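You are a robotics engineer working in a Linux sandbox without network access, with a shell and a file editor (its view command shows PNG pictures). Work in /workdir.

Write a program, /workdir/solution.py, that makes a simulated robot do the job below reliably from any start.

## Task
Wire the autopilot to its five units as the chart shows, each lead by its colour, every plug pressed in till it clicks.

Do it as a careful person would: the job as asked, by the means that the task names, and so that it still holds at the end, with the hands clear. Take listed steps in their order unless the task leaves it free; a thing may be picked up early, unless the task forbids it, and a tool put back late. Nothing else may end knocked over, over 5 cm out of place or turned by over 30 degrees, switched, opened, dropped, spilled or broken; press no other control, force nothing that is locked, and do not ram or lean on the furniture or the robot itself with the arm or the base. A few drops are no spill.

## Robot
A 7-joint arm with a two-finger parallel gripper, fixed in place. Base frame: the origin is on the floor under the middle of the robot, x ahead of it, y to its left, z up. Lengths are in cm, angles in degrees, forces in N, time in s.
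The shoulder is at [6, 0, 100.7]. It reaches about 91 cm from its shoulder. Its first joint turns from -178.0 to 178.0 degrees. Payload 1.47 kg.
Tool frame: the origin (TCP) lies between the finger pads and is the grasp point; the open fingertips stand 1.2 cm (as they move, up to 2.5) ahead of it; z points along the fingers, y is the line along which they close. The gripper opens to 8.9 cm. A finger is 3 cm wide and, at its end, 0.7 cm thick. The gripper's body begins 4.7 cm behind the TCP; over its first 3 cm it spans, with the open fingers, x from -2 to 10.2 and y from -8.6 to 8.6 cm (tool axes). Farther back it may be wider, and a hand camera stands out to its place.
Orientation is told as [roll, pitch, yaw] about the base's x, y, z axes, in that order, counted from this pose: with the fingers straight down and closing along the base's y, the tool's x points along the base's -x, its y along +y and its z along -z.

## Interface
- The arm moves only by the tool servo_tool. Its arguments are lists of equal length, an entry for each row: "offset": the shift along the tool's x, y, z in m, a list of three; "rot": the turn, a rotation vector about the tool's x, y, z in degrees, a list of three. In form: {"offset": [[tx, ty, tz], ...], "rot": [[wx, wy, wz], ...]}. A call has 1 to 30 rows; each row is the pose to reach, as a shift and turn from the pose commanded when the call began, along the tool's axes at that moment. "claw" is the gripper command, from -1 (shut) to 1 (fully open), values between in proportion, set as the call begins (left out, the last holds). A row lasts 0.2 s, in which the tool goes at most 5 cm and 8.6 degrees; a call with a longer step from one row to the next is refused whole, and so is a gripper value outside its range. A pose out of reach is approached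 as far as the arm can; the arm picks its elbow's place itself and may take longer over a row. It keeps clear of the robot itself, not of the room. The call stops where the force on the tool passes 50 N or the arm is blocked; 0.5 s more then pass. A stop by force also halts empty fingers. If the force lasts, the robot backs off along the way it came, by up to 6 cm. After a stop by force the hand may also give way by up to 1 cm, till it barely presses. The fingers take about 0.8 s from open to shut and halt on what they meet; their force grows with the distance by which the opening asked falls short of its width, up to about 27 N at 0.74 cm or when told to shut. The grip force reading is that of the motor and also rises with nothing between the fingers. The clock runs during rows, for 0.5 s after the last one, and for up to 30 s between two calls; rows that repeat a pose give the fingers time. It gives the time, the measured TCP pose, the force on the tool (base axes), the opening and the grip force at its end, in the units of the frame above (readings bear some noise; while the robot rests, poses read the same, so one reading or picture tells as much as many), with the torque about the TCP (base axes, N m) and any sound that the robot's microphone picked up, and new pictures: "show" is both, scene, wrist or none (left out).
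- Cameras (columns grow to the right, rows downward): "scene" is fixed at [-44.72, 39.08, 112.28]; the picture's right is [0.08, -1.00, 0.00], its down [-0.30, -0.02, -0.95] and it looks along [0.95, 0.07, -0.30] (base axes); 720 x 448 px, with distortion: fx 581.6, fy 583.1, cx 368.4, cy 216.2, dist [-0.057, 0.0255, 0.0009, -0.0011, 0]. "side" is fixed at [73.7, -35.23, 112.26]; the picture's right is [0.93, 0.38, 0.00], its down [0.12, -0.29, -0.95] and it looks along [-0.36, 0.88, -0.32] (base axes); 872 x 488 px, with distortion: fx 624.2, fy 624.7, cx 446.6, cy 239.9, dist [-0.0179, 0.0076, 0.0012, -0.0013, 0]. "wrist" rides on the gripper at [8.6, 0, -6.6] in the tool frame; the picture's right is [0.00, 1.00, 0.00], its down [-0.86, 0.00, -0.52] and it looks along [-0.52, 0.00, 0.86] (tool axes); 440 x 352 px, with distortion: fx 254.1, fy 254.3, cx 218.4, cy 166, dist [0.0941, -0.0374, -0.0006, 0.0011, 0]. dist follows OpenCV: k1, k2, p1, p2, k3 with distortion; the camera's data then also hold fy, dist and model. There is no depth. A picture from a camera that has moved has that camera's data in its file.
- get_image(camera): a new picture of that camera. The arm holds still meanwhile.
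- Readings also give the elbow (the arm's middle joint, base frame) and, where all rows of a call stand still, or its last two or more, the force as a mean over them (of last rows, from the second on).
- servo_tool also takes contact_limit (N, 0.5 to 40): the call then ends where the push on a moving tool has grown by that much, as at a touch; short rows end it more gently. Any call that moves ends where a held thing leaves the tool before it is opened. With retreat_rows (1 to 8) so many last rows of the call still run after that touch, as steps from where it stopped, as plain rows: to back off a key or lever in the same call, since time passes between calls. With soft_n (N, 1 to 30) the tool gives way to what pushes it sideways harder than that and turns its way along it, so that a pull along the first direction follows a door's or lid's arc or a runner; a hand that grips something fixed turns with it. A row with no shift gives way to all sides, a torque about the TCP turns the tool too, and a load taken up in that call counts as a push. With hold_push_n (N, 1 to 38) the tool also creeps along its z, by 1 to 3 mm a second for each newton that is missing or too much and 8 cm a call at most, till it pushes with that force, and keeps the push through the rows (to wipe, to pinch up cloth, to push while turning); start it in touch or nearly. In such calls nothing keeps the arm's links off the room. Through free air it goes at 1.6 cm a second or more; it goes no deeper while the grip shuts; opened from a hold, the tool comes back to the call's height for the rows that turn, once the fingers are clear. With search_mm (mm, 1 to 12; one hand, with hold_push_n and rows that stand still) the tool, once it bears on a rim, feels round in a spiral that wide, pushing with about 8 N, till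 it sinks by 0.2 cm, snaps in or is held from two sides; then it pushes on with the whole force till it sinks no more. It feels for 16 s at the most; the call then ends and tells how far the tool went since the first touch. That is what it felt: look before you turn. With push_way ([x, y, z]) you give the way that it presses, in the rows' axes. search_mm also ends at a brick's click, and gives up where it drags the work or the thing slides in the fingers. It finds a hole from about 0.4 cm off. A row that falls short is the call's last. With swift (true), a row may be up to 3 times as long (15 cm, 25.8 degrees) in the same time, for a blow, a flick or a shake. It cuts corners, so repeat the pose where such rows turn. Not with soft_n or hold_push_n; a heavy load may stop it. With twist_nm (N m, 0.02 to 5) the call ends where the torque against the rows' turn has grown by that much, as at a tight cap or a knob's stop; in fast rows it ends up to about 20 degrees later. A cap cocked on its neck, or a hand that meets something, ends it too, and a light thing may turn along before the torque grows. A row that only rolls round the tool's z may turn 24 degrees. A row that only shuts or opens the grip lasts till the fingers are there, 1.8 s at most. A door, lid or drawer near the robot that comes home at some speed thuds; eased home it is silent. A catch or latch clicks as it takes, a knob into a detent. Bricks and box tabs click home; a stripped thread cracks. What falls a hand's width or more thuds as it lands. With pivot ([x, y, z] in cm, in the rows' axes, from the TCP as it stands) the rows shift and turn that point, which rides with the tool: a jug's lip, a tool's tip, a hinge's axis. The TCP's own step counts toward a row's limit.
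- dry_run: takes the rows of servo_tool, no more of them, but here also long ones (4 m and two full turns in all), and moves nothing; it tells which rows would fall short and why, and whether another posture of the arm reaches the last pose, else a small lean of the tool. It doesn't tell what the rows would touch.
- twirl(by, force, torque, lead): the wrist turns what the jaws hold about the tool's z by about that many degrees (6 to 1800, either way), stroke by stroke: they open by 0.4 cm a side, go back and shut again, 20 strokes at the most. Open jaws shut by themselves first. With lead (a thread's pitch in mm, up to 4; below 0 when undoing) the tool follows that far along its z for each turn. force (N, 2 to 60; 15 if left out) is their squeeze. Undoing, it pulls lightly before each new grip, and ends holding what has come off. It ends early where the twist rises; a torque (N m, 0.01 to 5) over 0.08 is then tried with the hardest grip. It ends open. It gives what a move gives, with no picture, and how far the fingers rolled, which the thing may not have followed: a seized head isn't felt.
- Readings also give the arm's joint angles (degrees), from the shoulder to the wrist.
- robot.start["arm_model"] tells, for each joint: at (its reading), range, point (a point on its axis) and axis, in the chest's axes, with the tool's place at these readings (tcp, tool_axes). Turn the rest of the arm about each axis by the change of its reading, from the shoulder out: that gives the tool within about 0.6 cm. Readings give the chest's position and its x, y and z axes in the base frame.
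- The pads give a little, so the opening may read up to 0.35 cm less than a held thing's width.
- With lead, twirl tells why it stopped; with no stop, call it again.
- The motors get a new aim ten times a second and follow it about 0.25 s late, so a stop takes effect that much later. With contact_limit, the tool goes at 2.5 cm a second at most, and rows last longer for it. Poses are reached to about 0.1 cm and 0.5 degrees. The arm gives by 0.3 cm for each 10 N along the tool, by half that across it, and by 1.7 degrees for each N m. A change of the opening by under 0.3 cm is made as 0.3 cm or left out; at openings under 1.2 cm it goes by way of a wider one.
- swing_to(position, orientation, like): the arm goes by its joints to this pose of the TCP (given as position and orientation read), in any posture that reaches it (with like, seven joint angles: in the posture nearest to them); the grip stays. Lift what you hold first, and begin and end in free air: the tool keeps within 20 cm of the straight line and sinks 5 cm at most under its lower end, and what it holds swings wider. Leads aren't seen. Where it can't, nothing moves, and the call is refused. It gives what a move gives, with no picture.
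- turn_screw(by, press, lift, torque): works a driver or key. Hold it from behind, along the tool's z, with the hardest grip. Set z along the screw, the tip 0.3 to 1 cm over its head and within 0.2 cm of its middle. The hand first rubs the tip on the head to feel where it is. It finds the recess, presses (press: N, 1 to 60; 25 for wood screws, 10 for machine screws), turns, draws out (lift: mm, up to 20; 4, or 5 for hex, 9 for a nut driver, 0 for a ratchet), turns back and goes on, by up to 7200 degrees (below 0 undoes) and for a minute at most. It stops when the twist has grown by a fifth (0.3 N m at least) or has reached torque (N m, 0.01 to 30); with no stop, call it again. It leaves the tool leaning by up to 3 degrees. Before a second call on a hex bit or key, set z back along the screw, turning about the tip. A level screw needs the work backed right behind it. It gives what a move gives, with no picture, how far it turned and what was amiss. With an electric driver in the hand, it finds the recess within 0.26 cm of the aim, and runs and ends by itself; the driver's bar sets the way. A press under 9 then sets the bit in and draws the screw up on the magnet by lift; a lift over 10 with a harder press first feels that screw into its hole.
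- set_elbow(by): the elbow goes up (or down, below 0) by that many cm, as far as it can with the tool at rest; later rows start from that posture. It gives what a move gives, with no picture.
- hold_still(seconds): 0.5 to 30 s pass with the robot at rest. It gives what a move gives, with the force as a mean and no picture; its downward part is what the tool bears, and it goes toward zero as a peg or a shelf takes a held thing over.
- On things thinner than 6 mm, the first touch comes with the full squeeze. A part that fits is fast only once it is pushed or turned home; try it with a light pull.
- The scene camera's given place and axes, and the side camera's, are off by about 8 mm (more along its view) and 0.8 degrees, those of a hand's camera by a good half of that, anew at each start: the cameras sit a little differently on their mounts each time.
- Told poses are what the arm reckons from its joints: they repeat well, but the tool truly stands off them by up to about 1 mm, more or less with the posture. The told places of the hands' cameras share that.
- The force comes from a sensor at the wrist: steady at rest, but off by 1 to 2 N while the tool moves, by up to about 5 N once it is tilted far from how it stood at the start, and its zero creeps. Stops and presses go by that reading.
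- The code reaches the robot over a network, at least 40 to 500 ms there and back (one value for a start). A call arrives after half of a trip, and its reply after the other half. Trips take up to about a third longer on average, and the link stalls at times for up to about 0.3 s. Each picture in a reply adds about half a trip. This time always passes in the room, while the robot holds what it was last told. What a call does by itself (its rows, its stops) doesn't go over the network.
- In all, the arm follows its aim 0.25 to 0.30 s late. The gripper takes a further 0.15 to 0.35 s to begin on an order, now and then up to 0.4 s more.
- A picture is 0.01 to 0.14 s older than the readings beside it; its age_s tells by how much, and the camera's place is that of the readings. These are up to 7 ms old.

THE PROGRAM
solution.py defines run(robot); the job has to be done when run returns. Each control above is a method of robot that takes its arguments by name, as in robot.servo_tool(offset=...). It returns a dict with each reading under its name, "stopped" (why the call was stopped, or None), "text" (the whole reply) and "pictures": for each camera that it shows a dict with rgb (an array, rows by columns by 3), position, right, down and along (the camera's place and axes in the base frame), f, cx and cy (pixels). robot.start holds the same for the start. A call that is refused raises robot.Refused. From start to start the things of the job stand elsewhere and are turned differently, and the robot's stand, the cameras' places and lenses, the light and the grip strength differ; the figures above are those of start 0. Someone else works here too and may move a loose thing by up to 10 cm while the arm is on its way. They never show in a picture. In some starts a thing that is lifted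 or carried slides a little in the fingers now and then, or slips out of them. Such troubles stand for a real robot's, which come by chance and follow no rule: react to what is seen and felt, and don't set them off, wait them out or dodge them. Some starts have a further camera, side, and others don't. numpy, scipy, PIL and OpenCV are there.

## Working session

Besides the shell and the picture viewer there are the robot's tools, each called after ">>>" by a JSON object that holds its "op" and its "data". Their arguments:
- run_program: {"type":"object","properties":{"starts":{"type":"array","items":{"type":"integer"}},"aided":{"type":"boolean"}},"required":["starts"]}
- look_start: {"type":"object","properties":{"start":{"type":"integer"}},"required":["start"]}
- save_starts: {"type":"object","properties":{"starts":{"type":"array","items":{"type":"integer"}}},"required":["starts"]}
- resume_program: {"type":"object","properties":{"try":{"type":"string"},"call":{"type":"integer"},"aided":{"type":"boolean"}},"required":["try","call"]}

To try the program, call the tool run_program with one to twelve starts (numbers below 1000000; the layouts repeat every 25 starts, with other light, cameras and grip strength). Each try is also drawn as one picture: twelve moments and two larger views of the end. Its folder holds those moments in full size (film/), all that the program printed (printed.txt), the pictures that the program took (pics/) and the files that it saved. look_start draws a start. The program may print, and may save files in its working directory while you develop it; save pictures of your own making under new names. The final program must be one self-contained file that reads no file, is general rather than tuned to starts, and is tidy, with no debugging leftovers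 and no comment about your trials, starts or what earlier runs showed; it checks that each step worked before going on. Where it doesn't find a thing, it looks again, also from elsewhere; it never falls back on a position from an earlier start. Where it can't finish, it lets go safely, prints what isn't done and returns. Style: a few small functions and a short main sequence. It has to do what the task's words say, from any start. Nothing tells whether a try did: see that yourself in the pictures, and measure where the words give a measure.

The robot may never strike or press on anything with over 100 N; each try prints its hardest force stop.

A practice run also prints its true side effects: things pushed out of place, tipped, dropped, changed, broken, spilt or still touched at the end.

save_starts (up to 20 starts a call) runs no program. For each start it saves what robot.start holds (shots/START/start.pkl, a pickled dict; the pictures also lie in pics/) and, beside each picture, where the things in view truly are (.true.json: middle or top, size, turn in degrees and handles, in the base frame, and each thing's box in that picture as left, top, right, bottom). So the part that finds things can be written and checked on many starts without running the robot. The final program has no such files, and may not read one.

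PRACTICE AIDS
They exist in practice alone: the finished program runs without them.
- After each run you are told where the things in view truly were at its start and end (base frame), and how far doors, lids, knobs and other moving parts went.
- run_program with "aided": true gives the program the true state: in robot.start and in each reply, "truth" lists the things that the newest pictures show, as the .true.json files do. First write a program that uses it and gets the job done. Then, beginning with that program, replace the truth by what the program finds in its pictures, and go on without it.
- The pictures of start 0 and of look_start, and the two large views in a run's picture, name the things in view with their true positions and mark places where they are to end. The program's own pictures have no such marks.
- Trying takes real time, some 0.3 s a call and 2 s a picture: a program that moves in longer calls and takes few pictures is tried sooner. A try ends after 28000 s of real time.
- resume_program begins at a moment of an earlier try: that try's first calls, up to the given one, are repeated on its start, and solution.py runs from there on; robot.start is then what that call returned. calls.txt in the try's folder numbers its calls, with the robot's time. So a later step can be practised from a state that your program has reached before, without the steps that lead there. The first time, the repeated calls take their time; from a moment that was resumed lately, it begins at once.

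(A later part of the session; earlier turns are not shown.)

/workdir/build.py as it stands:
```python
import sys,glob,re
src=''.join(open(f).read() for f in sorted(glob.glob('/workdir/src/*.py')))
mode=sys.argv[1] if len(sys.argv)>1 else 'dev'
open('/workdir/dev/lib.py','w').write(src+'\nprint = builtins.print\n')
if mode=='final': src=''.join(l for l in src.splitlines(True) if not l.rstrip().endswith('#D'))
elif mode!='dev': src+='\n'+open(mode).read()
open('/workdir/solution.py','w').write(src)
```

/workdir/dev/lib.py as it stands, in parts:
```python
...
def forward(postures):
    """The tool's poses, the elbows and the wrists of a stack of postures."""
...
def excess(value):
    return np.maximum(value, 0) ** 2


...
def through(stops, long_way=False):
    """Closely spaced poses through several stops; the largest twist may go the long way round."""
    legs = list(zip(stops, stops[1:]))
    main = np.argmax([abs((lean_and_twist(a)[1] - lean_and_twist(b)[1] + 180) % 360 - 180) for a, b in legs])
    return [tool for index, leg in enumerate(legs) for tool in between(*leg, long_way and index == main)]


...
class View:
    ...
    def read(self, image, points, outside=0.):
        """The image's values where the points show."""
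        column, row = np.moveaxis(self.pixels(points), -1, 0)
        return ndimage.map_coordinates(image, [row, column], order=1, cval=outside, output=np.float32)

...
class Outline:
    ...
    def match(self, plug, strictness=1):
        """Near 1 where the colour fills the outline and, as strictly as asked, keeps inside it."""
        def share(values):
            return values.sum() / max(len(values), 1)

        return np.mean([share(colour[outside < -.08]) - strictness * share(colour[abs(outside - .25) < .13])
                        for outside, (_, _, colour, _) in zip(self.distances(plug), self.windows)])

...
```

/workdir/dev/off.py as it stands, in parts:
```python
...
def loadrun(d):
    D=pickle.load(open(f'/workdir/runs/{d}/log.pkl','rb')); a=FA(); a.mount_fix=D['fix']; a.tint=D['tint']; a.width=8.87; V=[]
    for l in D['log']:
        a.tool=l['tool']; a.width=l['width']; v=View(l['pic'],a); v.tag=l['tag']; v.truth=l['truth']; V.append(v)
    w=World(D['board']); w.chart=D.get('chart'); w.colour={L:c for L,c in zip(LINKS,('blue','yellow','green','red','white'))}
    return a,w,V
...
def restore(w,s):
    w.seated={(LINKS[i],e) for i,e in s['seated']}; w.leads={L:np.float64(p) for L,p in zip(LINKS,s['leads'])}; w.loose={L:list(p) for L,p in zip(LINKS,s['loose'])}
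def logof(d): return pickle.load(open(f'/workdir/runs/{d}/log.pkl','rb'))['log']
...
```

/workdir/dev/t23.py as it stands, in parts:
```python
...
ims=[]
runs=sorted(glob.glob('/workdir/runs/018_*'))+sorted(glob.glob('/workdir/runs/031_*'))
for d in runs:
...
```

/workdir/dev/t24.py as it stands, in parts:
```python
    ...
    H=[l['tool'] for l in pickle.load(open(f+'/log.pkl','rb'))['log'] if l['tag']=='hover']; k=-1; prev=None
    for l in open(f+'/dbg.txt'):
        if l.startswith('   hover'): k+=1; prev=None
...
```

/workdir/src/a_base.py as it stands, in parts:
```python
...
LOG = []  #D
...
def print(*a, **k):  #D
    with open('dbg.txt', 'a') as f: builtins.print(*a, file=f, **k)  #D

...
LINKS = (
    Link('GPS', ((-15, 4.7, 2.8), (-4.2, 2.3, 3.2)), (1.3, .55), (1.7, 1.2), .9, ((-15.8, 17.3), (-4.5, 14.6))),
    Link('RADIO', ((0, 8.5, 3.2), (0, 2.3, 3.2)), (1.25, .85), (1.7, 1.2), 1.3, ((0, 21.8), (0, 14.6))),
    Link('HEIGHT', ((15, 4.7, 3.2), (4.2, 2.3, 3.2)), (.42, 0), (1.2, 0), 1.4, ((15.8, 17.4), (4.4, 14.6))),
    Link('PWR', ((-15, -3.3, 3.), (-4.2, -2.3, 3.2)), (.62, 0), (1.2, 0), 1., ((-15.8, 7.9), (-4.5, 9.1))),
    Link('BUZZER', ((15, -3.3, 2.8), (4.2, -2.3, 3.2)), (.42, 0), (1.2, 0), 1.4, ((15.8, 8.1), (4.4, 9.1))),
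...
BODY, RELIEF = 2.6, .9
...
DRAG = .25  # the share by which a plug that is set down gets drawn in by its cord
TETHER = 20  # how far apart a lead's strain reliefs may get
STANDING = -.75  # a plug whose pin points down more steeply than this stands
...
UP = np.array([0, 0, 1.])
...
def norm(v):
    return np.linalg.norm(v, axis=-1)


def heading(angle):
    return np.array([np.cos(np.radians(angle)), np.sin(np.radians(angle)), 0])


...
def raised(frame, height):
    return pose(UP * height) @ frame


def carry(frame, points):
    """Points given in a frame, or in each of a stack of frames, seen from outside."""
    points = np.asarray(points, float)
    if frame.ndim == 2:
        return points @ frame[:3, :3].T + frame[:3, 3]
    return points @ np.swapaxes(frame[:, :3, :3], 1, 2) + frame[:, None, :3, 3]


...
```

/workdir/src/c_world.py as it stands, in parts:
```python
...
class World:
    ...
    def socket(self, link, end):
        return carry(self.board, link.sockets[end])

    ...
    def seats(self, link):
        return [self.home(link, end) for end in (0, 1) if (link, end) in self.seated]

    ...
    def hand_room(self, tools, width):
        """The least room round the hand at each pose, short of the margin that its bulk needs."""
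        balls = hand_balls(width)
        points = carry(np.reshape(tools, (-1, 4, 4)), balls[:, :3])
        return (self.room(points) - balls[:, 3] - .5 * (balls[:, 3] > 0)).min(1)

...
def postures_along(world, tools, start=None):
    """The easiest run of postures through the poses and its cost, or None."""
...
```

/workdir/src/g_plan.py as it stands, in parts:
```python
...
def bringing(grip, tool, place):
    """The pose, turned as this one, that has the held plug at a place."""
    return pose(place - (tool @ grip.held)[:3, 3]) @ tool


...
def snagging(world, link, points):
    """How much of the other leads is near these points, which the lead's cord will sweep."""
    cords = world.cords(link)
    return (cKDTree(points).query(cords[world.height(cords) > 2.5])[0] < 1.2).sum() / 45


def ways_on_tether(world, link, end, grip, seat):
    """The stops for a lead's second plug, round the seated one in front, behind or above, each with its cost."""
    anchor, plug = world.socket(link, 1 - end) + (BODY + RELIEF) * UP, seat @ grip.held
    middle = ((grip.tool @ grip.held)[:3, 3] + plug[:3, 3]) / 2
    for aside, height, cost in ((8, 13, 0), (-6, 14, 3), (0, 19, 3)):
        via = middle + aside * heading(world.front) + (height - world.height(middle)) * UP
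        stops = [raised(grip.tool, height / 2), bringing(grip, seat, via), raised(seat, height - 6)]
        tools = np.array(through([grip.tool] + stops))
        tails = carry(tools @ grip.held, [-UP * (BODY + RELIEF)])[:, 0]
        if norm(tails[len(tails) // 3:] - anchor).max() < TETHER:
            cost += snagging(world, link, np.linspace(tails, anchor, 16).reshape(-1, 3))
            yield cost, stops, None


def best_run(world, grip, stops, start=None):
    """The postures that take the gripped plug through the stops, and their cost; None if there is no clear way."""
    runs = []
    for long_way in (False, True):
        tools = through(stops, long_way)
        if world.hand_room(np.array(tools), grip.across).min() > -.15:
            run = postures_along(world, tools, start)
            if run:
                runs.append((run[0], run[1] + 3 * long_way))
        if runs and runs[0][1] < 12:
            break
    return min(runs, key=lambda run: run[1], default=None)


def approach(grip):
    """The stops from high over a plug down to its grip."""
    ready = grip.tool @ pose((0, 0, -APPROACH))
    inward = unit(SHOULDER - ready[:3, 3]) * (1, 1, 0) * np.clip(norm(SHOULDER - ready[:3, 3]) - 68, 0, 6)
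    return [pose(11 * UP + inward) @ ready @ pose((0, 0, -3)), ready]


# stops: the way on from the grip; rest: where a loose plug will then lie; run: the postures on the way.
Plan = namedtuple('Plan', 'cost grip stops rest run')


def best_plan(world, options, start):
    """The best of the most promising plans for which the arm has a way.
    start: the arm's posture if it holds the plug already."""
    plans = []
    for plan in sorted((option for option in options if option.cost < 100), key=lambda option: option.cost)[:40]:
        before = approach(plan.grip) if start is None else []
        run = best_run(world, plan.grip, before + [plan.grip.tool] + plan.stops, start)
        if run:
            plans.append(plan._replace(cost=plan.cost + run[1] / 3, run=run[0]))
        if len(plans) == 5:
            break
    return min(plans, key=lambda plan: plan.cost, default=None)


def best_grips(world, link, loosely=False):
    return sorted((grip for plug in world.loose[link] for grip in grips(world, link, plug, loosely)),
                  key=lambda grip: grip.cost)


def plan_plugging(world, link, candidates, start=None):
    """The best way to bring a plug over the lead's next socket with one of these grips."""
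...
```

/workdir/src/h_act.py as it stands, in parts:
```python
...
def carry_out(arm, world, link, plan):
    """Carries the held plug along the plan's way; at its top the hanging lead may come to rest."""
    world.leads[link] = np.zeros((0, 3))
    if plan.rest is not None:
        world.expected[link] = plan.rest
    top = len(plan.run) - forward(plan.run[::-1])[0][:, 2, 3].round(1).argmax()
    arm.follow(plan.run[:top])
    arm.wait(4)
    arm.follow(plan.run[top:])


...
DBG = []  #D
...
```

```bash
cd /workdir && python3 - <<'E'
p='src/g_plan.py'; s=open(p).read()
old=s[s.index("def ways_on_tether("):s.index("def approach(")]
new='''def ways_on_tether(world, link, end, grip, seat):
    """The stops for a lead's second plug, round the seated one in front, behind or above, each with its cost."""
    anchor, plug = world.socket(link, 1 - end) + (BODY + RELIEF) * UP, seat @ grip.held
    middle = ((grip.tool @ grip.held)[:3, 3] + plug[:3, 3]) / 2
    for aside, height, cost in ((8, 13, 0), (-6, 14, 2), (0, 17, 3)):
        via = middle + aside * heading(world.front) + (height - world.height(middle)) * UP
        stops = [raised(grip.tool, height / 2), bringing(grip, seat, via), raised(seat, height - 6)]
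        tails = carry(np.array(through([grip.tool] + stops)) @ grip.held, [-UP * (BODY + RELIEF)])[:, 0]
        yield cost + snagging(world, link, np.linspace(tails, anchor, 16).reshape(-1, 3)), stops, None


def winding(world, link, grip, tools):
    """How much a way strains a lead that is seated at one end: by going far, or by turning the hand into its cord."""
    if not world.seats(link):
        return 0
    plugs = np.array([grip.tool] + tools) @ grip.held
    away = carry(plugs, [-UP * (BODY + RELIEF)])[:, 0] - carry(world.seats(link)[0], -UP * (BODY + RELIEF))
    ahead = plugs[:, :3, 0] + plugs[:, :3, 2]
    angle = np.degrees(np.unwrap(np.angle((ahead @ (1, 1j, 0)) / (away @ (1, 1j, 0)))))
    if angle[0] * np.sign(grip.bend) > 130:
        angle -= 360 * np.sign(grip.bend)
    length = norm(away) + abs(angle) / 50
    WIND[:] = abs(angle).max().round(), angle[[0, -1]].round(), length.max().round()  #D
    return (excess((abs(angle).max() - max(abs(angle[0]), 110)) / 13)
            + 3 * excess(length.max() - max(length[0] + 1, TETHER)))
WIND = []  #D


def best_run(world, link, plan, start):
    """The postures that take the hand through a plan, and their cost; None if there is no clear way."""
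    grip, runs = plan.grip, []
    for long_way in (False, True):
        cost = winding(world, link, grip, through([grip.tool] + plan.stops, long_way)) + long_way
        tools = through((approach(grip) if start is None else []) + [grip.tool] + plan.stops, long_way)
        if cost < 40 and world.hand_room(np.array(tools), grip.across).min() > -.15:
            run = postures_along(world, tools, start)
            if run:
                runs.append((run[0], cost + run[1] / 3))
        if runs and runs[0][1] < 4:
            break
    return min(runs, key=lambda run: run[1], default=None)


'''
s=s.replace(old,new)
old=s[s.index("def best_plan("):s.index("def best_grips(")]
new='''def best_plan(world, link, options, start):
    """The best of the most promising plans for which the arm has a way.
    start: the arm's posture if it holds the plug already."""
    plans = []
    for plan in sorted((option for option in options if option.cost < 100), key=lambda option: option.cost)[:60]:
        if len(plans) >= 5 and (len(plans) == 12 or min(other.cost for other in plans) < plan.cost + 8):
            break
        if run := best_run(world, link, plan, start):
            plans.append(plan._replace(cost=plan.cost + run[1], run=run[0]))
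    return min(plans, key=lambda plan: plan.cost, default=None)


'''
s=s.replace(old,new).replace("best_plan(world, options, start)","best_plan(world, link, options, start)")
open(p,'w').write(s)
p='src/h_act.py'; s=open(p).read()
s=s.replace("""    world.leads[link] = np.zeros((0, 3))
""","""    if world.seats(link): winding(world, link, plan.grip, list(forward(plan.run)[0])); print('   wind', *WIND)  #D
    world.leads[link] = np.zeros((0, 3))
""")
open(p,'w').write(s)
p='src/a_base.py'; s=open(p).read()
s=s.replace("TETHER = 20  # how far apart a lead's strain reliefs may get","TETHER = 20  # how much of a lead's cord may be drawn out")
open(p,'w').write(s)
E
python3 build.py; cd dev; cat > t25.py <<'E'
from off import *
import sys,re,os
class A: reply={'clock':0}
DBG.extend([None,A]); LOG.append({})
for f in sorted(glob.glob('/workdir/runs/031_*'))[int(sys.argv[1])::2]:
    d=os.path.basename(f); a,w,V=loadrun(d); Lg=logof(d); seen=set()
    for l in open(f+'/dbg.txt'):
        m=re.match(r'(\w+) 1 plan (\S+).* n (\d+)',l)
        if not m or m[1] in seen: continue
        seen.add(m[1]); L=LINKS[('blue','yellow','green','red','white').index(m[1])]; restore(w,Lg[int(m[3])-1]['state']); t=time.time()
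        p=plan_plugging(w,L,best_grips(w,L))
        if p: k=len(through(approach(p.grip)+[p.grip.tool])); winding(w,L,p.grip,list(forward(p.run[k:])[0]))
        print(d[-3:],m[1][0],m[2],'>',f'c{p.cost:.0f} {WIND[1][0]:.0f},{WIND[1][1]:.0f},{WIND[0]:.0f} L{WIND[2]:.0f}' if p else 'none',end=' | ')
    print()
E
(python3 t25.py 0 > o0.txt & python3 t25.py 1 > o1.txt; wait); cat o0.txt o1.txt | sed 's/| [0-9]* /| /g' | sort
```

```text
213 b c17 > c23 27,-77,91 L15 | g c8 > c8 -57,107,107 L15 | r none > none | w none > none | y none > none | 
214 y c10 > c10 78,90,90 L19 | b c30 > c30 28,-77,77 L18 | g c10 > c10 -37,107,107 L15 | r c13 > c14 -26,-35,90 L16 | w none > none | 
215 y c24 > c23 -19,-0,84 L13 | b c8 > c34 -8,-167,167 L18 | g c11 > c11 -28,107,107 L18 | r c5 > c9 11,-35,135 L20 | w c5 > c7 -29,125,125 L16 | 
216 y c23 > c22 -41,-0,41 L12 | b c7 > c9 36,13,92 L16 | g none > none | r c6 > c6 14,-65,91 L15 | w none > none | 
217 y c24 > c23 -39,-0,61 L12 | b c16 > c16 44,-77,77 L15 | g c8 > c8 -31,107,107 L15 | r c6 > c8 40,-50,121 L16 | w c5 > c7 -28,125,125 L18 | 
218 y c20 > c18 49,-0,49 L11 | b c5 > c7 -3,13,93 L15 | g c7 > c8 -35,107,107 L16 | r c6 > c8 41,-50,122 L15 | w c5 > c7 -28,125,125 L16 | 
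219 y c19 > c18 -41,-0,97 L13 | b c11 > c11 16,-77,87 L19 | g c11 > c11 -44,107,107 L15 | r c5 > c6 30,-50,118 L16 | w none > none | 
220 y c7 > c8 34,90,121 L13 | b c20 > c20 22,-77,77 L19 | g c11 > c11 -29,92,92 L18 | r c5 > c7 -48,-110,110 L15 | w c7 > c11 -32,110,110 L16 | 
221 y c17 > c17 48,-90,90 L19 | b c17 > c21 -34,-77,77 L17 | g c7 > c7 -32,107,107 L15 | r c8 > c8 16,-65,80 L14 | w none > none | 
222 y c26 > c25 10,-0,73 L12 | b c15 > c16 37,-77,77 L15 | g none > none | r c6 > c6 35,-80,86 L15 | w c3 > c5 -22,125,125 L16 | 
223 y c11 > c10 -49,-0,49 L16 | b c36 > none | g c6 > c6 -33,107,107 L15 | r c14 > c14 -21,-35,139 L20 | w none > none | 
224 y c53 > c52 -40,-0,67 L12 | b c23 > c24 -8,-77,77 L19 | g c7 > c8 -37,107,107 L15 | r c6 > c17 44,-20,149 L13 | w none > none | 
```

```bash
cd /workdir && wc -l src/*.py && cat src/a_base.py src/b_kin.py src/c_world.py
```

```text
  116 src/a_base.py
  118 src/b_kin.py
  119 src/c_world.py
  121 src/d_arm.py
  202 src/e_see.py
  217 src/f_leads.py
  278 src/g_plan.py
  290 src/h_act.py
 1461 total
"""Wires the autopilot to its five units: looks, picks up each plug and presses it in till it clicks.

Lengths are in cm and angles in degrees. Poses are 4 x 4 matrices in the base frame.
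The board's frame lies on the table under the autopilot, x to the right, y away from the robot.
A plug's frame lies in its front face, z along the pin, y along the wide side.
"""
from collections import namedtuple
from contextlib import suppress
from functools import cached_property
from itertools import product

import cv2
import numpy as np
from scipy import ndimage
from scipy.optimize import least_squares, linear_sum_assignment
from scipy.spatial import cKDTree
from scipy.spatial.transform import Rotation
from scipy.special import ndtr
import pickle, time  #D
np.set_printoptions(precision=2, suppress=True, linewidth=200)  #D
LOG = []  #D
import builtins  #D
def print(*a, **k):  #D
    with open('dbg.txt', 'a') as f: builtins.print(*a, file=f, **k)  #D

# ---------------------------------------------------------------- the parts

# sockets: the unit's and the autopilot's; hole and body: width, and thickness or 0 if round;
# line: the ends of the lead's line on the chart.
Link = namedtuple('Link', 'name sockets hole body pin line')
LINKS = (
    Link('GPS', ((-15, 4.7, 2.8), (-4.2, 2.3, 3.2)), (1.3, .55), (1.7, 1.2), .9, ((-15.8, 17.3), (-4.5, 14.6))),
    Link('RADIO', ((0, 8.5, 3.2), (0, 2.3, 3.2)), (1.25, .85), (1.7, 1.2), 1.3, ((0, 21.8), (0, 14.6))),
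    Link('HEIGHT', ((15, 4.7, 3.2), (4.2, 2.3, 3.2)), (.42, 0), (1.2, 0), 1.4, ((15.8, 17.4), (4.4, 14.6))),
    Link('PWR', ((-15, -3.3, 3.), (-4.2, -2.3, 3.2)), (.62, 0), (1.2, 0), 1., ((-15.8, 7.9), (-4.5, 9.1))),
    Link('BUZZER', ((15, -3.3, 2.8), (4.2, -2.3, 3.2)), (.42, 0), (1.2, 0), 1.4, ((15.8, 8.1), (4.4, 9.1))),
)
# The plate, the autopilot and the units: x from, x to, y from, y to, height.
CASES = ((-19.2, 19.2, -7, 11.8, .6), (-6.3, 6.3, -4.5, 4.6, 3.2), (-3.7, 3.7, 6.2, 10, 3.2),
         (-17.8, -12.2, 1.4, 7.2, 2.8), (12.2, 17.8, 1.9, 6.8, 3.2),
         (-17.8, -12.2, -5.8, -1.2, 3.), (12.2, 17.8, -5.8, -1.4, 2.8))
BODY, RELIEF = 2.6, .9
CHART_WIDTH, CHART_HEIGHT, CHART_LEAN = 42, 30.5, 18
BENCH_HEIGHT = 73
BENCH_FRONT, BENCH_BACK = -11, 37  # its edges in the board's frame; the wall is right behind
REGION = 22  # half the width of what one survey takes in
FACE_CLEAR = .3  # how far the pads stay behind a plug's face
APPROACH, HOVER = 4, .9  # the last straight way to a plug, and of a pin to its socket
RELEASE = 1.3  # how far the jaws open to let go
DRAG = .25  # the share by which a plug that is set down gets drawn in by its cord
TETHER = 20  # how much of a lead's cord may be drawn out
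STANDING = -.75  # a plug whose pin points down more steeply than this stands
LEVEL = np.array([2000, .3, 3, .3, 2000, 2000])  # how firmly a fit holds a level plug's shifts and turns
# Shares of red, green and blue, with the plate's beige taken as grey.
CHROMA = {'red': (.57, .21, .22), 'yellow': (.455, .395, .15), 'green': (.21, .475, .315),
          'blue': (.17, .275, .555), 'white': (.31, .325, .365), 'paper orange': (.43, .335, .235)}
COLOURS = ('red', 'yellow', 'green', 'blue', 'white')
UP = np.array([0, 0, 1.])


class Trouble(Exception):
    """A step did not work."""


class OutOfReach(Trouble):
    """The hand cannot get at a plug."""


# ---------------------------------------------------------------- poses

def unit(v):
    return v / np.linalg.norm(v, axis=-1, keepdims=True)


def norm(v):
    return np.linalg.norm(v, axis=-1)


def heading(angle):
    return np.array([np.cos(np.radians(angle)), np.sin(np.radians(angle)), 0])


def pose(place=(0, 0, 0), axes=np.eye(3)):
    out = np.eye(4)
    out[:3, :3], out[:3, 3] = axes, place
    return out


def turn(x=0, y=0, z=0):
    return pose(axes=Rotation.from_rotvec([x, y, z], degrees=True).as_matrix())


def aimed(place, z, x):
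    """The pose at place with this z axis and its x axis as near to x as can be."""
    z = unit(np.asarray(z, float))
    y = unit(np.cross(z, x))
    return pose(place, np.c_[np.cross(y, z), y, z])


def raised(frame, height):
    return pose(UP * height) @ frame


def carry(frame, points):
    """Points given in a frame, or in each of a stack of frames, seen from outside."""
    points = np.asarray(points, float)
    if frame.ndim == 2:
        return points @ frame[:3, :3].T + frame[:3, 3]
    return points @ np.swapaxes(frame[:, :3, :3], 1, 2) + frame[:, None, :3, 3]


def grid(*axes):
    return np.stack(np.meshgrid(*axes, indexing='ij'), -1).reshape(-1, len(axes)).astype(float)


inv = np.linalg.inv


# ---------------------------------------------------------------- the arm's build

SHOULDER, MAST = np.array([6, 0, 100.7]), np.array([-10, 17.])
UPPER, FORE, HAND = np.array([5.25, 0, 29.3]), np.array([-7.75, 0, 34.25]), np.array([-7.6, 0, 24.7])
LOW, HIGH = np.array([-175, -116, -175, -3, -175, -95, -175]), np.array([175, 118, 175, 181, 175, 178, 175])
JOINT_WEIGHT = np.array([.6, 1.5, .6, 1.5, .7, 1, .5])
DOWN = turn(y=180)
MOUNT = aimed((8.6, 0, -6.6), (-.517, 0, .856), (0, 1, 0))
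TIP, WIDE = 2.5, 8.87
# The hand's bulk behind the fingers, as balls: x, y, z, radius.
BULK = np.array([(0, y, z, r) for y in (-2.4, 0, 2.4) for z, r in ((-7.5, 2.9), (-10.5, 3.5), (-13.5, 3.7))]
                + [(-4.2, y, z, 1.9) for y in (-1.5, 1.5) for z in (-9.2, -11.3)]
                + [(9.1, 0, -8.5, 2.1), (6.3, 0, -10.8, 1.2), (0, 0, -18, 5), (0, 0, -24, 6)])
# One finger with its levers, y counted from the pad.
FINGER = np.array([(x, y, z, 0) for x in (-1.5, -.5, .5, 1.5) for y in (0, .7) for z in (TIP, 1.7, .8, -.4, -1.7)]
                  + [(x, 1.25, z, 0) for x in (-.85, .85) for z in (1.5, .3, -.9)]
                  + [(0, .8, -2.3, 1.4), (0, 2.3, -3.4, 1.5), (0, 3.6, -4.3, 1.6), (0, 3.2, -6.3, 1.6)])


def finger(width, side):
    return (FINGER + [0, width / 2, -1.3 * excess((width - 2) / (WIDE - 2)), 0]) * [1, side, 1, 1]


def hand_balls(width):
    return np.vstack([finger(width, 1), finger(width, -1), BULK])


def spin(angles, axis):
    return Rotation.from_rotvec(np.outer(angles, np.eye(3)[axis])).as_matrix()


def forward(postures):
    """The tool's poses, the elbows and the wrists of a stack of postures."""
    q = np.radians(np.atleast_2d(postures)).T
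    upper = spin(q[0], 2) @ spin(q[1], 1) @ spin(q[2], 2)
    fore = upper @ spin(q[3], 1)
    hand = fore @ spin(q[4], 2) @ spin(q[5], 1)
    elbow = SHOULDER + upper @ UPPER
    wrist = elbow + fore @ FORE
    tools = np.tile(np.eye(4), (len(hand), 1, 1))
    tools[:, :3, :3], tools[:, :3, 3] = hand @ spin(q[6] + np.pi, 2), wrist + hand @ HAND
    return tools, elbow, wrist


def inverse(tool):
    """The postures that reach a pose, found in closed form for each angle of the last joint."""
    q7 = np.radians(np.arange(-170, 170.1, 2.5))
    hand = tool[:3, :3] @ spin(-q7 - np.pi, 2)
    reach = tool[:3, 3] - hand @ HAND - SHOULDER
    bend = (norm(reach) ** 2 - UPPER @ UPPER - FORE @ FORE) / (2 * norm(UPPER) * norm(FORE))
    q7, hand, reach, bend = (v[abs(bend) < 1] for v in (q7, hand, reach, bend))
    if not len(q7):
        return np.zeros((0, 7))
    q4 = np.arccos(bend) + np.arctan2(UPPER[0], UPPER[2]) - np.arctan2(FORE[0], FORE[2])
    elbow = spin(q4, 1)
    w, w0 = unit(reach), unit(UPPER + elbow @ FORE)
    n0 = np.cross([0, 1., 0], w0)
    along = (hand[:, :, 1] * w).sum(1)
    across = hand[:, :, 1] - along[:, None] * w + 1e-9
    cos = -(elbow[:, :, 2] * w0).sum(1) * along / ((elbow[:, :, 2] * n0).sum(1) * norm(across))
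    sin = np.sqrt(np.maximum(1 - cos ** 2, 0))
    found = []
    for swivel, flip in product((1, -1), (1, -1)):
        n = cos[:, None] * unit(across) + swivel * sin[:, None] * np.cross(w, unit(across))
        upper = np.stack([n, np.cross(w, n), w], -1) @ np.stack([n0, np.cross(w0, n0), w0], -2)
        rest = np.swapaxes(upper @ elbow, 1, 2) @ hand
        found.append(np.c_[np.arctan2(flip * upper[:, 1, 2], flip * upper[:, 0, 2]),
                           flip * np.arccos(np.clip(upper[:, 2, 2], -1, 1)),
                           np.arctan2(flip * upper[:, 2, 1], -flip * upper[:, 2, 0]), q4,
                           np.arctan2(-rest[:, 0, 1], rest[:, 1, 1]),
                           np.arctan2(-rest[:, 2, 0], rest[:, 2, 2]), q7][abs(cos) < 1])
    found = np.degrees(np.vstack(found))
    return found[((found > LOW + 4) & (found < HIGH - 4)).all(1)]


def excess(value):
    return np.maximum(value, 0) ** 2


def strain(postures):
    """How awkward postures are: near the mast, the robot's own body or a joint's end, or with a low elbow."""
    q = np.atleast_2d(postures)
    _, elbow, wrist = forward(q)
    upper_end = SHOULDER + spin(np.radians(q[:, 0]), 2) @ spin(np.radians(q[:, 1]), 1) @ UP * UPPER[2]
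    mast = np.min([norm(p[:, :2] - MAST) for p in (upper_end, elbow, (elbow + wrist) / 2, wrist)], 0)
    return (.3 * excess(17 - mast) + .03 * excess(116 - elbow[:, 2]) + .1 * excess(88 - wrist[:, 2])
            + .03 * excess(q[:, 3] - 150) + .02 * excess(38 - q[:, 3]) + .004 * excess(15 - abs(q[:, 5]))
            + .01 * excess(abs(q[:, [0, 4, 6]]) - [140, 150, 155]).sum(1) + .001 * excess(abs(q[:, 2]) - 55)
            + .02 * excess(-70 - q[:, 5]) + .02 * excess(q[:, 5] - 140) + .0005 * excess(abs(q[:, 4]) - 80))


def lean_and_twist(tool):
    """A pose's turn, split into the lean of the fingers and the heading of the camera's side."""
    z = tool[:3, 2]
    axis = np.cross(z, UP) + 1e-12
    lean = unit(axis) * np.arctan2(norm(axis), -z[2])
    x = Rotation.from_rotvec(-lean).as_matrix() @ tool[:3, 0]
    return lean, np.degrees(np.arctan2(x[1], x[0]))


def between(first, last, long_way=False):
    """Closely spaced poses from one pose to another, twisting the short or the long way round."""
    (lean0, twist0), (lean1, twist1) = lean_and_twist(first), lean_and_twist(last)
    twist = (twist1 - twist0 + 180) % 360 - 180
    twist -= 360 * np.sign(twist) * long_way
    shift = last[:3, 3] - first[:3, 3]
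    steps = int(max(norm(shift) / 2.5, np.hypot(np.degrees(norm(lean1 - lean0)), twist) / 7.5)) + 1
    return [pose(first[:3, 3] + f * shift, Rotation.from_rotvec(lean0 + f * (lean1 - lean0)).as_matrix())
            @ turn(z=twist0 + f * twist - 180) @ DOWN for f in np.arange(1, steps + 1) / steps]


def through(stops, long_way=False):
    """Closely spaced poses through several stops; the largest twist may go the long way round."""
    legs = list(zip(stops, stops[1:]))
    main = np.argmax([abs((lean_and_twist(a)[1] - lean_and_twist(b)[1] + 180) % 360 - 180) for a, b in legs])
    return [tool for index, leg in enumerate(legs) for tool in between(*leg, long_way and index == main)]


# ---------------------------------------------------------------- what is known of the room

class World:
    """The board, the chart, the seated plugs and the leads, as last seen."""

    def __init__(self, board):
        self.board, self.chart = board, None
        self.front = np.degrees(np.arctan2(-board[1, 1], -board[0, 1]))
        self.colour = {}
        self.seated = set()
        self.leads = {link: np.zeros((0, 3)) for link in LINKS}
        self.loose = {link: [] for link in LINKS}
        self.expected, self.standing, self.failed = {}, {}, []

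    def socket(self, link, end):
        return carry(self.board, link.sockets[end])

    def home(self, link, end, lean=0):
        """A plug's pose in its socket."""
        return aimed(self.socket(link, end), -UP, heading(self.front + lean))

    def seats(self, link):
        return [self.home(link, end) for end in (0, 1) if (link, end) in self.seated]

    def open_end(self, link):
        return next((end for end in (0, 1) if (link, end) not in self.seated), None)

    def unfinished(self):
        return [link for link in LINKS if self.open_end(link) is not None]

    def height(self, points):
        return points[..., 2] - self.board[2, 3]

    def ground(self, points):
        """The height of the top that lies under each point: the table's, the plate's or a case's."""
        x, y, _ = np.moveaxis(carry(inv(self.board), points), -1, 0)
        return np.max([top * ((x0 < x) & (x < x1) & (y0 < y) & (y < y1)) for x0, x1, y0, y1, top in CASES], 0)

    def solids(self):
        """Boxes, each as the pose of its middle and its half sizes."""
        boxes = [(self.board @ pose(((x0 + x1) / 2, (y0 + y1) / 2, 0)), ((x1 - x0) / 2, (y1 - y0) / 2, top))
                 for x0, x1, y0, y1, top in CASES]
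        boxes += [(self.board @ pose(link.sockets[end]), (link.body[0] / 2, .6, BODY + RELIEF))
                  for link, end in self.seated]
        boxes.append((self.board @ pose((0, BENCH_BACK + 50, 0)), (200, 50, 200)))
        if self.chart is None:
            return boxes + [(self.board @ pose((0, 36, 0)), (40, 20, CHART_HEIGHT))]
        return boxes + [(self.chart @ pose((0, 8, CHART_HEIGHT / 2)), (CHART_WIDTH / 2, 8, CHART_HEIGHT / 2))]

    def gap(self, points):
        """The distance from points to the nearest solid thing on the table."""
        gaps = []
        for frame, half in self.solids():
            out = abs(carry(inv(frame), points)) - half
            gaps.append(norm(np.maximum(out, 0)) + np.minimum(out.max(-1), 0))
        return np.min(gaps, 0)

    def room(self, points):
        return np.minimum(self.gap(points), self.height(points))

    def hand_room(self, tools, width):
        """The least room round the hand at each pose, short of the margin that its bulk needs."""
        balls = hand_balls(width)
        points = carry(np.reshape(tools, (-1, 4, 4)), balls[:, :3])
        return (self.room(points) - balls[:, 3] - .5 * (balls[:, 3] > 0)).min(1)

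    def arm_room(self, postures):
        """The least room round the forearm in each posture."""
        _, elbow, wrist = forward(postures)
        points = np.stack([elbow + f * (wrist - elbow) for f in (.3, .65, 1)], 1)
        return self.room(points).min(1) - 8

    def ease(self, tool):
        """The strain of the best posture for a pose."""
        options = inverse(tool)
        return (strain(options) + excess(1 - self.arm_room(options))).min() if len(options) else np.inf

    def cords(self, but=None):
        return np.vstack([points for link, points in self.leads.items() if link is not but])

    def lofty(self, postures, floor):
        """Whether each posture is clear of everything, with the whole hand this high over the table."""
        tools, balls = forward(postures)[0], hand_balls(WIDE)[::3]
        points = carry(tools, balls[:, :3])
        low = (self.height(points) - balls[:, 3]).min(1)
        room = (cKDTree(np.vstack([self.cords(), -UP])).query(points)[0] - balls[:, 3]).min(1)
        return (low > floor) & (np.minimum(self.hand_room(tools, WIDE), room) > 2) & (self.arm_room(postures) > 1)


def postures_along(world, tools, start=None):
    """The easiest run of postures through the poses and its cost, or None."""
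    last, cost, trail = None if start is None else start[None], np.zeros(1), []
    for tool in tools:
        options = inverse(tool)
        if not len(options):
            return None
        load = strain(options) + excess(1 - world.arm_room(options))
        keep = load < load.min() + 25
        options, load = options[keep], load[keep]
        if last is None:
            links, cost = np.zeros(len(options), int), load
        else:
            steps = .006 * (((options[:, None] - last) * JOINT_WEIGHT) ** 2).sum(2) + cost
            links, cost = steps.argmin(1), steps.min(1) + .2 * load
        trail.append((options, links))
        last = options
    cost += load
    run, index = [], cost.argmin()
    for options, links in trail[::-1]:
        run.insert(0, options[index])
        index = links[index]
    run = np.array(run if start is None else [start] + run)
    places = forward(run)[0][:, :3, 3]
    stray = norm(forward((run[1:] + run[:-1]) / 2)[0][:, :3, 3] - (places[1:] + places[:-1]) / 2)
    if stray.max() > 2 or world.arm_room(run).min() < -1:
        return None
    return run[-len(tools):], cost.min()
```

```bash
cd /workdir && cat src/d_arm.py src/e_see.py
```

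```text
# ---------------------------------------------------------------- moving

class Arm:
    """The robot's controls in terms of poses, with its last readings."""

    def __init__(self, robot):
        self.robot, self.random = robot, np.random.default_rng(0)
        self.mount_fix, self.tint, self.grip = np.eye(4), np.ones(3), None
        self.note(robot.start)

    def note(self, reply, aim=None):
        if 'passed its limit' in str(reply['stopped']): print('   FORCE', str(reply['stopped'])[38:52], reply['clock'], carry(inv(DBG[0].board), reply['position']).round() if DBG else '')  #D
        if reply.get('heard') and 'snap' not in str(reply['heard']): print('   HEARD', reply['heard'], reply['clock'])  #D
        self.reply, self.joints, self.width = reply, np.array(reply['joint angles'], float), reply['width']
        self.tool = pose(reply['position'], Rotation.from_euler('xyz', reply['orientation'], True).as_matrix()) @ DOWN
        lost = aim is None or reply['stopped'] or norm(aim[:3, 3] - self.tool[:3, 3]) > .7
        self.aim = self.tool if lost else aim
        return reply

    def servo(self, tools, **options):
        rows = inv(self.aim) @ np.array(tools)
        return self.note(self.robot.servo_tool(
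            offset=(rows[:, :3, 3] / 100).tolist(),
            rot=Rotation.from_matrix(rows[:, :3, :3]).as_rotvec(degrees=True).tolist(), **options), tools[-1])

    def slide(self, tool, **options):
        """A short straight move; tells whether it got there."""
        return not self.servo(between(self.aim, tool) + [tool], **options)['stopped']

    def settle(self, tool):
        """A short move, with what it fell short by made good."""
        self.slide(tool)
        self.aim = self.tool
        self.slide(tool)

    def ease_off(self):
        """Lets a downward push drop to a light touch; tells whether a click was heard."""
        reply = self.servo([self.aim] * 5, hold_push_n=3, push_way=(-self.aim[2, :3]).tolist())
        self.aim = self.tool
        return 'snap' in str(reply.get('heard'))

    def jaws(self, width):
        self.servo([self.aim] * 6, claw=float(2 * width / WIDE - 1))

    def wait(self, seconds):
        self.note(self.robot.hold_still(seconds=seconds), self.aim)

    def swing(self, posture):
        tool = forward(posture)[0][0]
        angles = Rotation.from_matrix((tool @ DOWN)[:3, :3]).as_euler('xyz', True)
        reply = self.robot.swing_to(position=tool[:3, 3].tolist(), orientation=angles.tolist(), like=posture.tolist())
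        if self.note(reply, tool)['stopped']:
            raise Trouble('the arm was stopped: ' + str(reply['stopped']))

    def follow(self, postures):
        """Goes through a run of postures in as few swings as keep the tool on its way."""
        run = np.vstack([self.joints, postures])
        tools, at = forward(run)[0], 0
        marks = carry(tools, [(0, 0, TIP), (8, 0, -8)])
        while at < len(run) - 1:
            to = at + 1
            while to + 1 < len(run) and to - at < 12:
                line = forward(np.linspace(run[at], run[to + 1], to + 2 - at))[0]
                if norm(carry(line, [(0, 0, TIP), (8, 0, -8)]) - marks[at:to + 2]).max() > 1.2:
                    break
                to += 1
            try:
                self.swing(run[to])
            except self.robot.Refused:
                print('   refused', run[at].round(), run[to].round())  #D
                if self.servo(between(self.aim, tools[at + 1]) + list(tools[at + 2:to + 1]))['stopped']:
                    raise Trouble('the arm was stopped')
            at = to

    def travel(self, world, goal, floor=16):
        """Goes to a posture high over everything, by way of another if the direct way is not clear."""
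        for attempt in range(400):
            way = np.linspace(self.joints, goal, 24)
            if attempt:
                via = (self.joints + goal) / 2 + self.random.normal(0, min(5 + attempt / 4, 50), 7) / JOINT_WEIGHT / 2
                via = np.clip(via, LOW + 8, HIGH - 8)
                way = np.vstack([np.linspace(self.joints, via, 13), np.linspace(via, goal, 12)[1:]])
            ends = world.height(forward(way[[0, -1]])[0][:, :3, 3]).min()
            if not world.lofty(way[2:-2], min(floor, ends - 4.5)).all():
                continue
            if strain(way).max() > strain(way[[0, -1]]).max() + 15 + attempt / 8:
                continue
            try:
                for leg in ([way[12], goal] if attempt else [goal]):
                    pieces = int(abs((leg - self.joints) * JOINT_WEIGHT).max() / 45) + 1
                    for posture in np.linspace(self.joints, leg, pieces + 1)[1:]:
                        self.swing(posture)
                return
            except self.robot.Refused:
                print('   travel refused', self.joints.round(), posture.round())  #D
        raise Trouble('no free way for the arm')

    def look(self):
        """A picture from the hand's camera, once the arm is at rest."""
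        self.wait(.5)
        reply = self.robot.get_image(camera='wrist')
        LOG.append(dict(pic=reply['pictures']['wrist'], tool=self.tool, width=self.width, truth=reply.get('truth'), tag=TAG[0]))  #D
        return View(reply['pictures']['wrist'], self)

    def look_at(self, world, target, side, slant, distance, floor=17):
        """A picture of the target from this side and this far off the plumb line, or None if out of reach."""
        back = heading(side) * np.sin(np.radians(slant)) + UP * np.cos(np.radians(slant))
        camera = aimed(target + distance * back, -back, heading(side + 90))
        options = np.vstack([inverse(camera @ turn(z=roll) @ inv(MOUNT))[::2] for roll in range(0, 360, 20)])
        if not len(options):
            return None
        cost = strain(options) + norm((options - self.joints) * JOINT_WEIGHT) / 30
        options = options[np.argsort(cost)[:(cost < 15).sum()]]
        for some in np.array_split(options, len(options) // 40 + 1):
            if len(some) and (clear := world.lofty(some, floor)).any():
                self.travel(world, some[clear][0])
                return self.look()
        return None
TAG = ['']  #D


# ---------------------------------------------------------------- pictures

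class View:
    """A picture from the hand's camera and where it was taken."""

    def __init__(self, picture, arm):
        self.arm, self.rgb = arm, picture['rgb']
        self.told = pose(picture['position'], np.c_[picture['right'], picture['down'], picture['along']])
        self.focal = np.array([picture['f'], picture['fy']])
        self.centre, self.lens = np.array([picture['cx'], picture['cy']]), np.array(picture['dist'], float)
        self.tool, self.width, self.masks = arm.tool, arm.width, {}

    @property
    def camera(self):
        return self.told @ self.arm.mount_fix

    def pixels(self, points):
        seen = carry(inv(self.camera), points)
        x, y = np.moveaxis(np.clip(seen[..., :2] / np.maximum(seen[..., 2:], .5), -1.4, 1.4), -1, 0)
        k1, k2, p1, p2 = self.lens[:4]
        r = x * x + y * y
        k = 1 + k1 * r + k2 * r * r
        return np.stack([x * k + 2 * p1 * x * y + p2 * (r + 2 * x * x),
                         y * k + 2 * p2 * x * y + p1 * (r + 2 * y * y)], -1) * self.focal + self.centre

    def rays(self, pixels):
        flat = cv2.undistortPoints(((pixels - self.centre) / self.focal).reshape(-1, 1, 2), np.eye(3), self.lens)
        return unit(np.c_[flat[:, 0], np.ones(len(flat))]) @ self.camera[:3, :3].T

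    def on_level(self, pixels, z):
        rays, eye = self.rays(pixels), self.camera[:3, 3]
        return eye + rays * ((z - eye[2]) / rays[:, 2:])

    def read(self, image, points, outside=0.):
        """The image's values where the points show."""
        column, row = np.moveaxis(self.pixels(points), -1, 0)
        return ndimage.map_coordinates(image, [row, column], order=1, cval=outside, output=np.float32)

    def beside(self, things):
        """1 where the picture shows none of these things, each given by its corners."""
        image = np.ones(self.rgb.shape[:2], np.uint8)
        for corners in things:
            cv2.fillConvexPoly(image, cv2.convexHull(self.pixels(corners).astype(np.int32)), 0)
        return image

    @cached_property
    def free(self):
        """1 where the fingers do not hide the room."""
        parts = [part for side in (1, -1) for part in np.split(finger(self.width, side), [-4])]
        star = np.vstack([np.eye(3), -np.eye(3)])[:, None]
        return self.beside(carry(self.tool, part[:, :3] + (part[:, 3:] + .45) * star).reshape(-1, 3) for part in parts)

    def mask(self, colour):
        """How much of this colour each pixel holds, from 0 to 1."""
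        if colour not in self.masks:
            light = cv2.GaussianBlur(self.rgb / self.arm.tint, (0, 0), .5)
            total, grey = light.sum(2, keepdims=True), np.array(CHROMA['white'])
            tinge = (light - total * grey) / (total + .12)
            if colour == 'white':
                level = (light / grey).min(2) / 3
                around = cv2.medianBlur(np.uint8(np.clip(120 * level, 0, 255)), 61) / 120
                share = np.clip((level / np.maximum(around, .55) - 1.03) / .3, 0, 1)
                share *= np.clip((.04 - norm(cv2.blur(tinge, (3, 3)))) / .015, 0, 1)
            else:
                full = CHROMA[colour] - grey
                amount = tinge @ full / (full @ full)
                stray = norm(tinge - amount[..., None] * full) / norm(full)
                share = np.clip((amount - .2) / .5, 0, 1) * np.clip((.13 + .17 * amount - stray) / .08, 0, 1)
            self.masks[colour] = share.astype(np.float32)
        return self.masks[colour]


# ---------------------------------------------------------------- the board and the chart

def guess_boards(view, table):
    """Board poses for the orange patches that have the autopilot's size."""
    orange = cv2.inRange(cv2.cvtColor(view.rgb, cv2.COLOR_RGB2HSV), (7, 150, 50), (19, 255, 255))
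    _, labels, stats, _ = cv2.connectedComponentsWithStats(orange)
    for index in 1 + np.argsort(-stats[1:, 4])[:3]:
        points = view.on_level(np.argwhere(labels == index)[:, ::-1], table + 2.8)
        (x, y), size, angle = cv2.minAreaRect(points[:, :2].astype(np.float32))
        if 11 < max(size) < 16.5 and 7.5 < min(size) < 13:
            away = np.degrees(np.arctan2(y - SHOULDER[1], x - SHOULDER[0]))
            angle += 90 * (size[0] < size[1])
            yield pose((x, y, table)) @ turn(z=away - 90 + (angle - away) % 180 - 90)


def find_hole(view, frame, hole, reach):
    """The pixel of a socket's hole near the frame's origin: a dark patch with a rim. None if not plain."""
    fine, wide, deep = 30, hole[0], hole[1] or hole[0]
    a, b, n = int((wide / 2 + .35) * fine), int((deep / 2 + .35) * fine), int(reach * fine)
    x, y = abs(np.mgrid[-a:a + 1, -b:b + 1]) / fine
    edge = np.maximum(x - wide / 2, y - deep / 2) if hole[1] else np.hypot(x, y) - wide / 2
    blur = .55 * norm(frame[:3, 3] - view.camera[:3, 3]) / view.focal[0]
    basis = np.linalg.qr(np.c_[np.ones(edge.size), ndtr(-edge / blur).ravel(), ndtr((.07 - edge) / blur).ravel()])[0]
    patch = carry(frame, grid(np.arange(-a - n, a + n + 1), np.arange(-b - n, b + n + 1), [0]) / fine)
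    fitted = total = 0
    for channel in np.moveaxis(view.rgb, -1, 0):
        flat = view.read(channel, patch).reshape(2 * (a + n) + 1, -1)
        flat -= flat.mean()
        parts = [cv2.matchTemplate(flat, k.reshape(edge.shape).astype(np.float32), cv2.TM_CCORR) for k in basis.T]
        fitted += parts[1] ** 2 + parts[2] ** 2
        total += cv2.matchTemplate(flat * flat, np.ones(edge.shape, np.float32), cv2.TM_CCORR) - parts[0] ** 2
    score = fitted / (total + 12 * edge.size)
    i, j = np.unravel_index(score.argmax(), score.shape)
    if score[i, j] < .6 or not (0 < i < 2 * n and 0 < j < 2 * n):
        return None
    peak = [.5 * (s[0] - s[2]) / (s[0] - 2 * s[1] + s[2]) for s in (score[i - 1:i + 2, j], score[i, j - 1:j + 2])]
    return view.pixels(carry(frame, np.array([i - n + peak[0], j - n + peak[1], 0]) / fine))


def adjust(arm, board, views, reach):
    """Fits the board's pose and the camera's true seat on the hand to the holes seen."""
    holes = [(view, socket, find_hole(view, board @ pose(socket), link.hole, reach))
             for view in views for link in LINKS for socket in link.sockets
             if view.read(view.free, carry(board, [socket]))[0] > .99]
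    holes = [hole for hole in holes if hole[2] is not None]
    if len(holes) < 16:
        raise Trouble('the sockets were not found')

    def errors(v):
        arm.mount_fix = pose(v[:3]) @ turn(*v[3:6])
        moved = board @ pose(v[6:9]) @ turn(z=v[9])
        return np.concatenate([view.pixels(carry(moved, socket)) - pixel for view, socket, pixel in holes] + [v[:6] / 3])

    fit = least_squares(errors, np.zeros(10), loss='cauchy', f_scale=2.5 * reach).x
    return board @ pose(fit[6:9]) @ turn(z=fit[9]), np.median(abs(errors(fit)))


def measure_board(arm, guess):
    """Looks at the board from several sides and returns its exact pose."""
    world = World(guess)
    shots = ((0, 0, 8, 28), (0, 0, 35, 21), (-10, -70, 30, 21), (-10, 20, 10, 20), (-6, 80, 35, 22),
             (10, 70, 30, 21), (10, -20, 10, 20), (6, -80, 35, 22))
    views = [arm.look_at(world, carry(guess, (x, 0, 3)), world.front + side, slant, distance, 7)
             for x, side, slant, distance in shots]
    views = [view for view in views if view]
    places = [seen[:3, 3] for view in views for seen in guess_boards(view, guess[2, 3])]
    guess = pose(np.median(places + [guess[:3, 3]], 0), guess[:3, :3])
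    for reach in (1.8, .8, .3):
        guess, error = adjust(arm, guess, views, reach)
    if error > .6:
        raise Trouble('the sockets do not match the board')
    plate = carry(guess, grid((-10.5, -9, 9, 10.5), np.arange(-4, 11), [.6]))
    shades = np.vstack([np.stack([view.read(c, plate, np.nan) for c in np.moveaxis(view.rgb, -1, 0)], 1) for view in views])
    arm.tint = np.nanmedian(shades, 0)
    print('board', len(views), error.round(2), arm.tint, guess[:3, 3])  #D
    return guess


def find_board(arm):
    """Sweeps the hand's camera over the bench till the board is found."""
    for bearing in (45, 75, 15, 105, -15, 45):
        try:
            arm.swing(np.array([bearing, -10, 0, 110, 0, 62, 0.]))
        except arm.robot.Refused:
            continue
        for guess in guess_boards(arm.look(), BENCH_HEIGHT):
            try:
                return World(measure_board(arm, guess))
            except Trouble as trouble:
                print('board', trouble)  #D
                arm.mount_fix = np.eye(4)
    raise Trouble('the board was not found')


def fit_chart(world, view):
    """The chart's pose, how well its drawing matches, and how much of each colour each of its lines holds."""
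    def on_face(points):
        return np.c_[np.array(points)[:, 0], np.zeros(len(points)), np.array(points)[:, 1]]

    rim = np.array([p for p in grid(*[np.linspace(-1, 1, 7)] * 2) if abs(p).max() == 1])
    inside, outside = (on_face(rim * (np.array([6.8, 5.8]) + margin) + (0, 12)) for margin in (-.5, .5))
    lines = [on_face(np.linspace(*link.line, 8)) for link in LINKS]
    orange = view.mask('paper orange')
    inked = np.max([view.mask(colour) for colour in COLOURS[:4]], 0) * (1 - orange)
    best = np.array([0, 22, 0.])
    for step, count in ((1.3, 15), (.5, 4), (.2, 4)):
        tries = best + grid(*[np.arange(-count, count + 1)] * 3) * step * (1, .7, 1.5)
        faces = np.tile(np.eye(4), (len(tries), 1, 1))
        faces[:, :3, :3], faces[:, :2, 3] = spin(np.radians(tries[:, 2]), 2), tries[:, :2]
        faces = world.board @ faces @ turn(x=-CHART_LEAN)
        score = sum(sign * view.read(cv2.GaussianBlur(image, (0, 0), 3 * step), carry(faces, points)).mean(1)
                    for sign, image, points in ((1, orange, inside), (-1, orange, outside), (1, inked, np.vstack(lines))))
        best, face = tries[score.argmax()], faces[score.argmax()]
    shares = [[view.read(view.mask(colour), carry(face, line)).mean() for colour in COLOURS] for line in lines]
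    return face, score.max(), np.array(shares)


def read_chart(arm, world):
    """Finds where the chart stands and which colour it gives to each unit."""
    for x, side, distance in ((2, 0, 40), (-8, 25, 44), (12, -25, 44), (2, 0, 48)):
        view = arm.look_at(world, carry(world.board, (x, 22, 12)), world.front + side, 55, distance)
        if view:
            face, score, shares = fit_chart(world, view)
            links, colours = linear_sum_assignment(-shares)
            if score > .8 and np.sort(shares[links, colours])[1] > .4:
                world.chart, world.colour = face, {link: COLOURS[c] for link, c in zip(LINKS, colours)}
                return
    raise Trouble('the chart could not be read')
```

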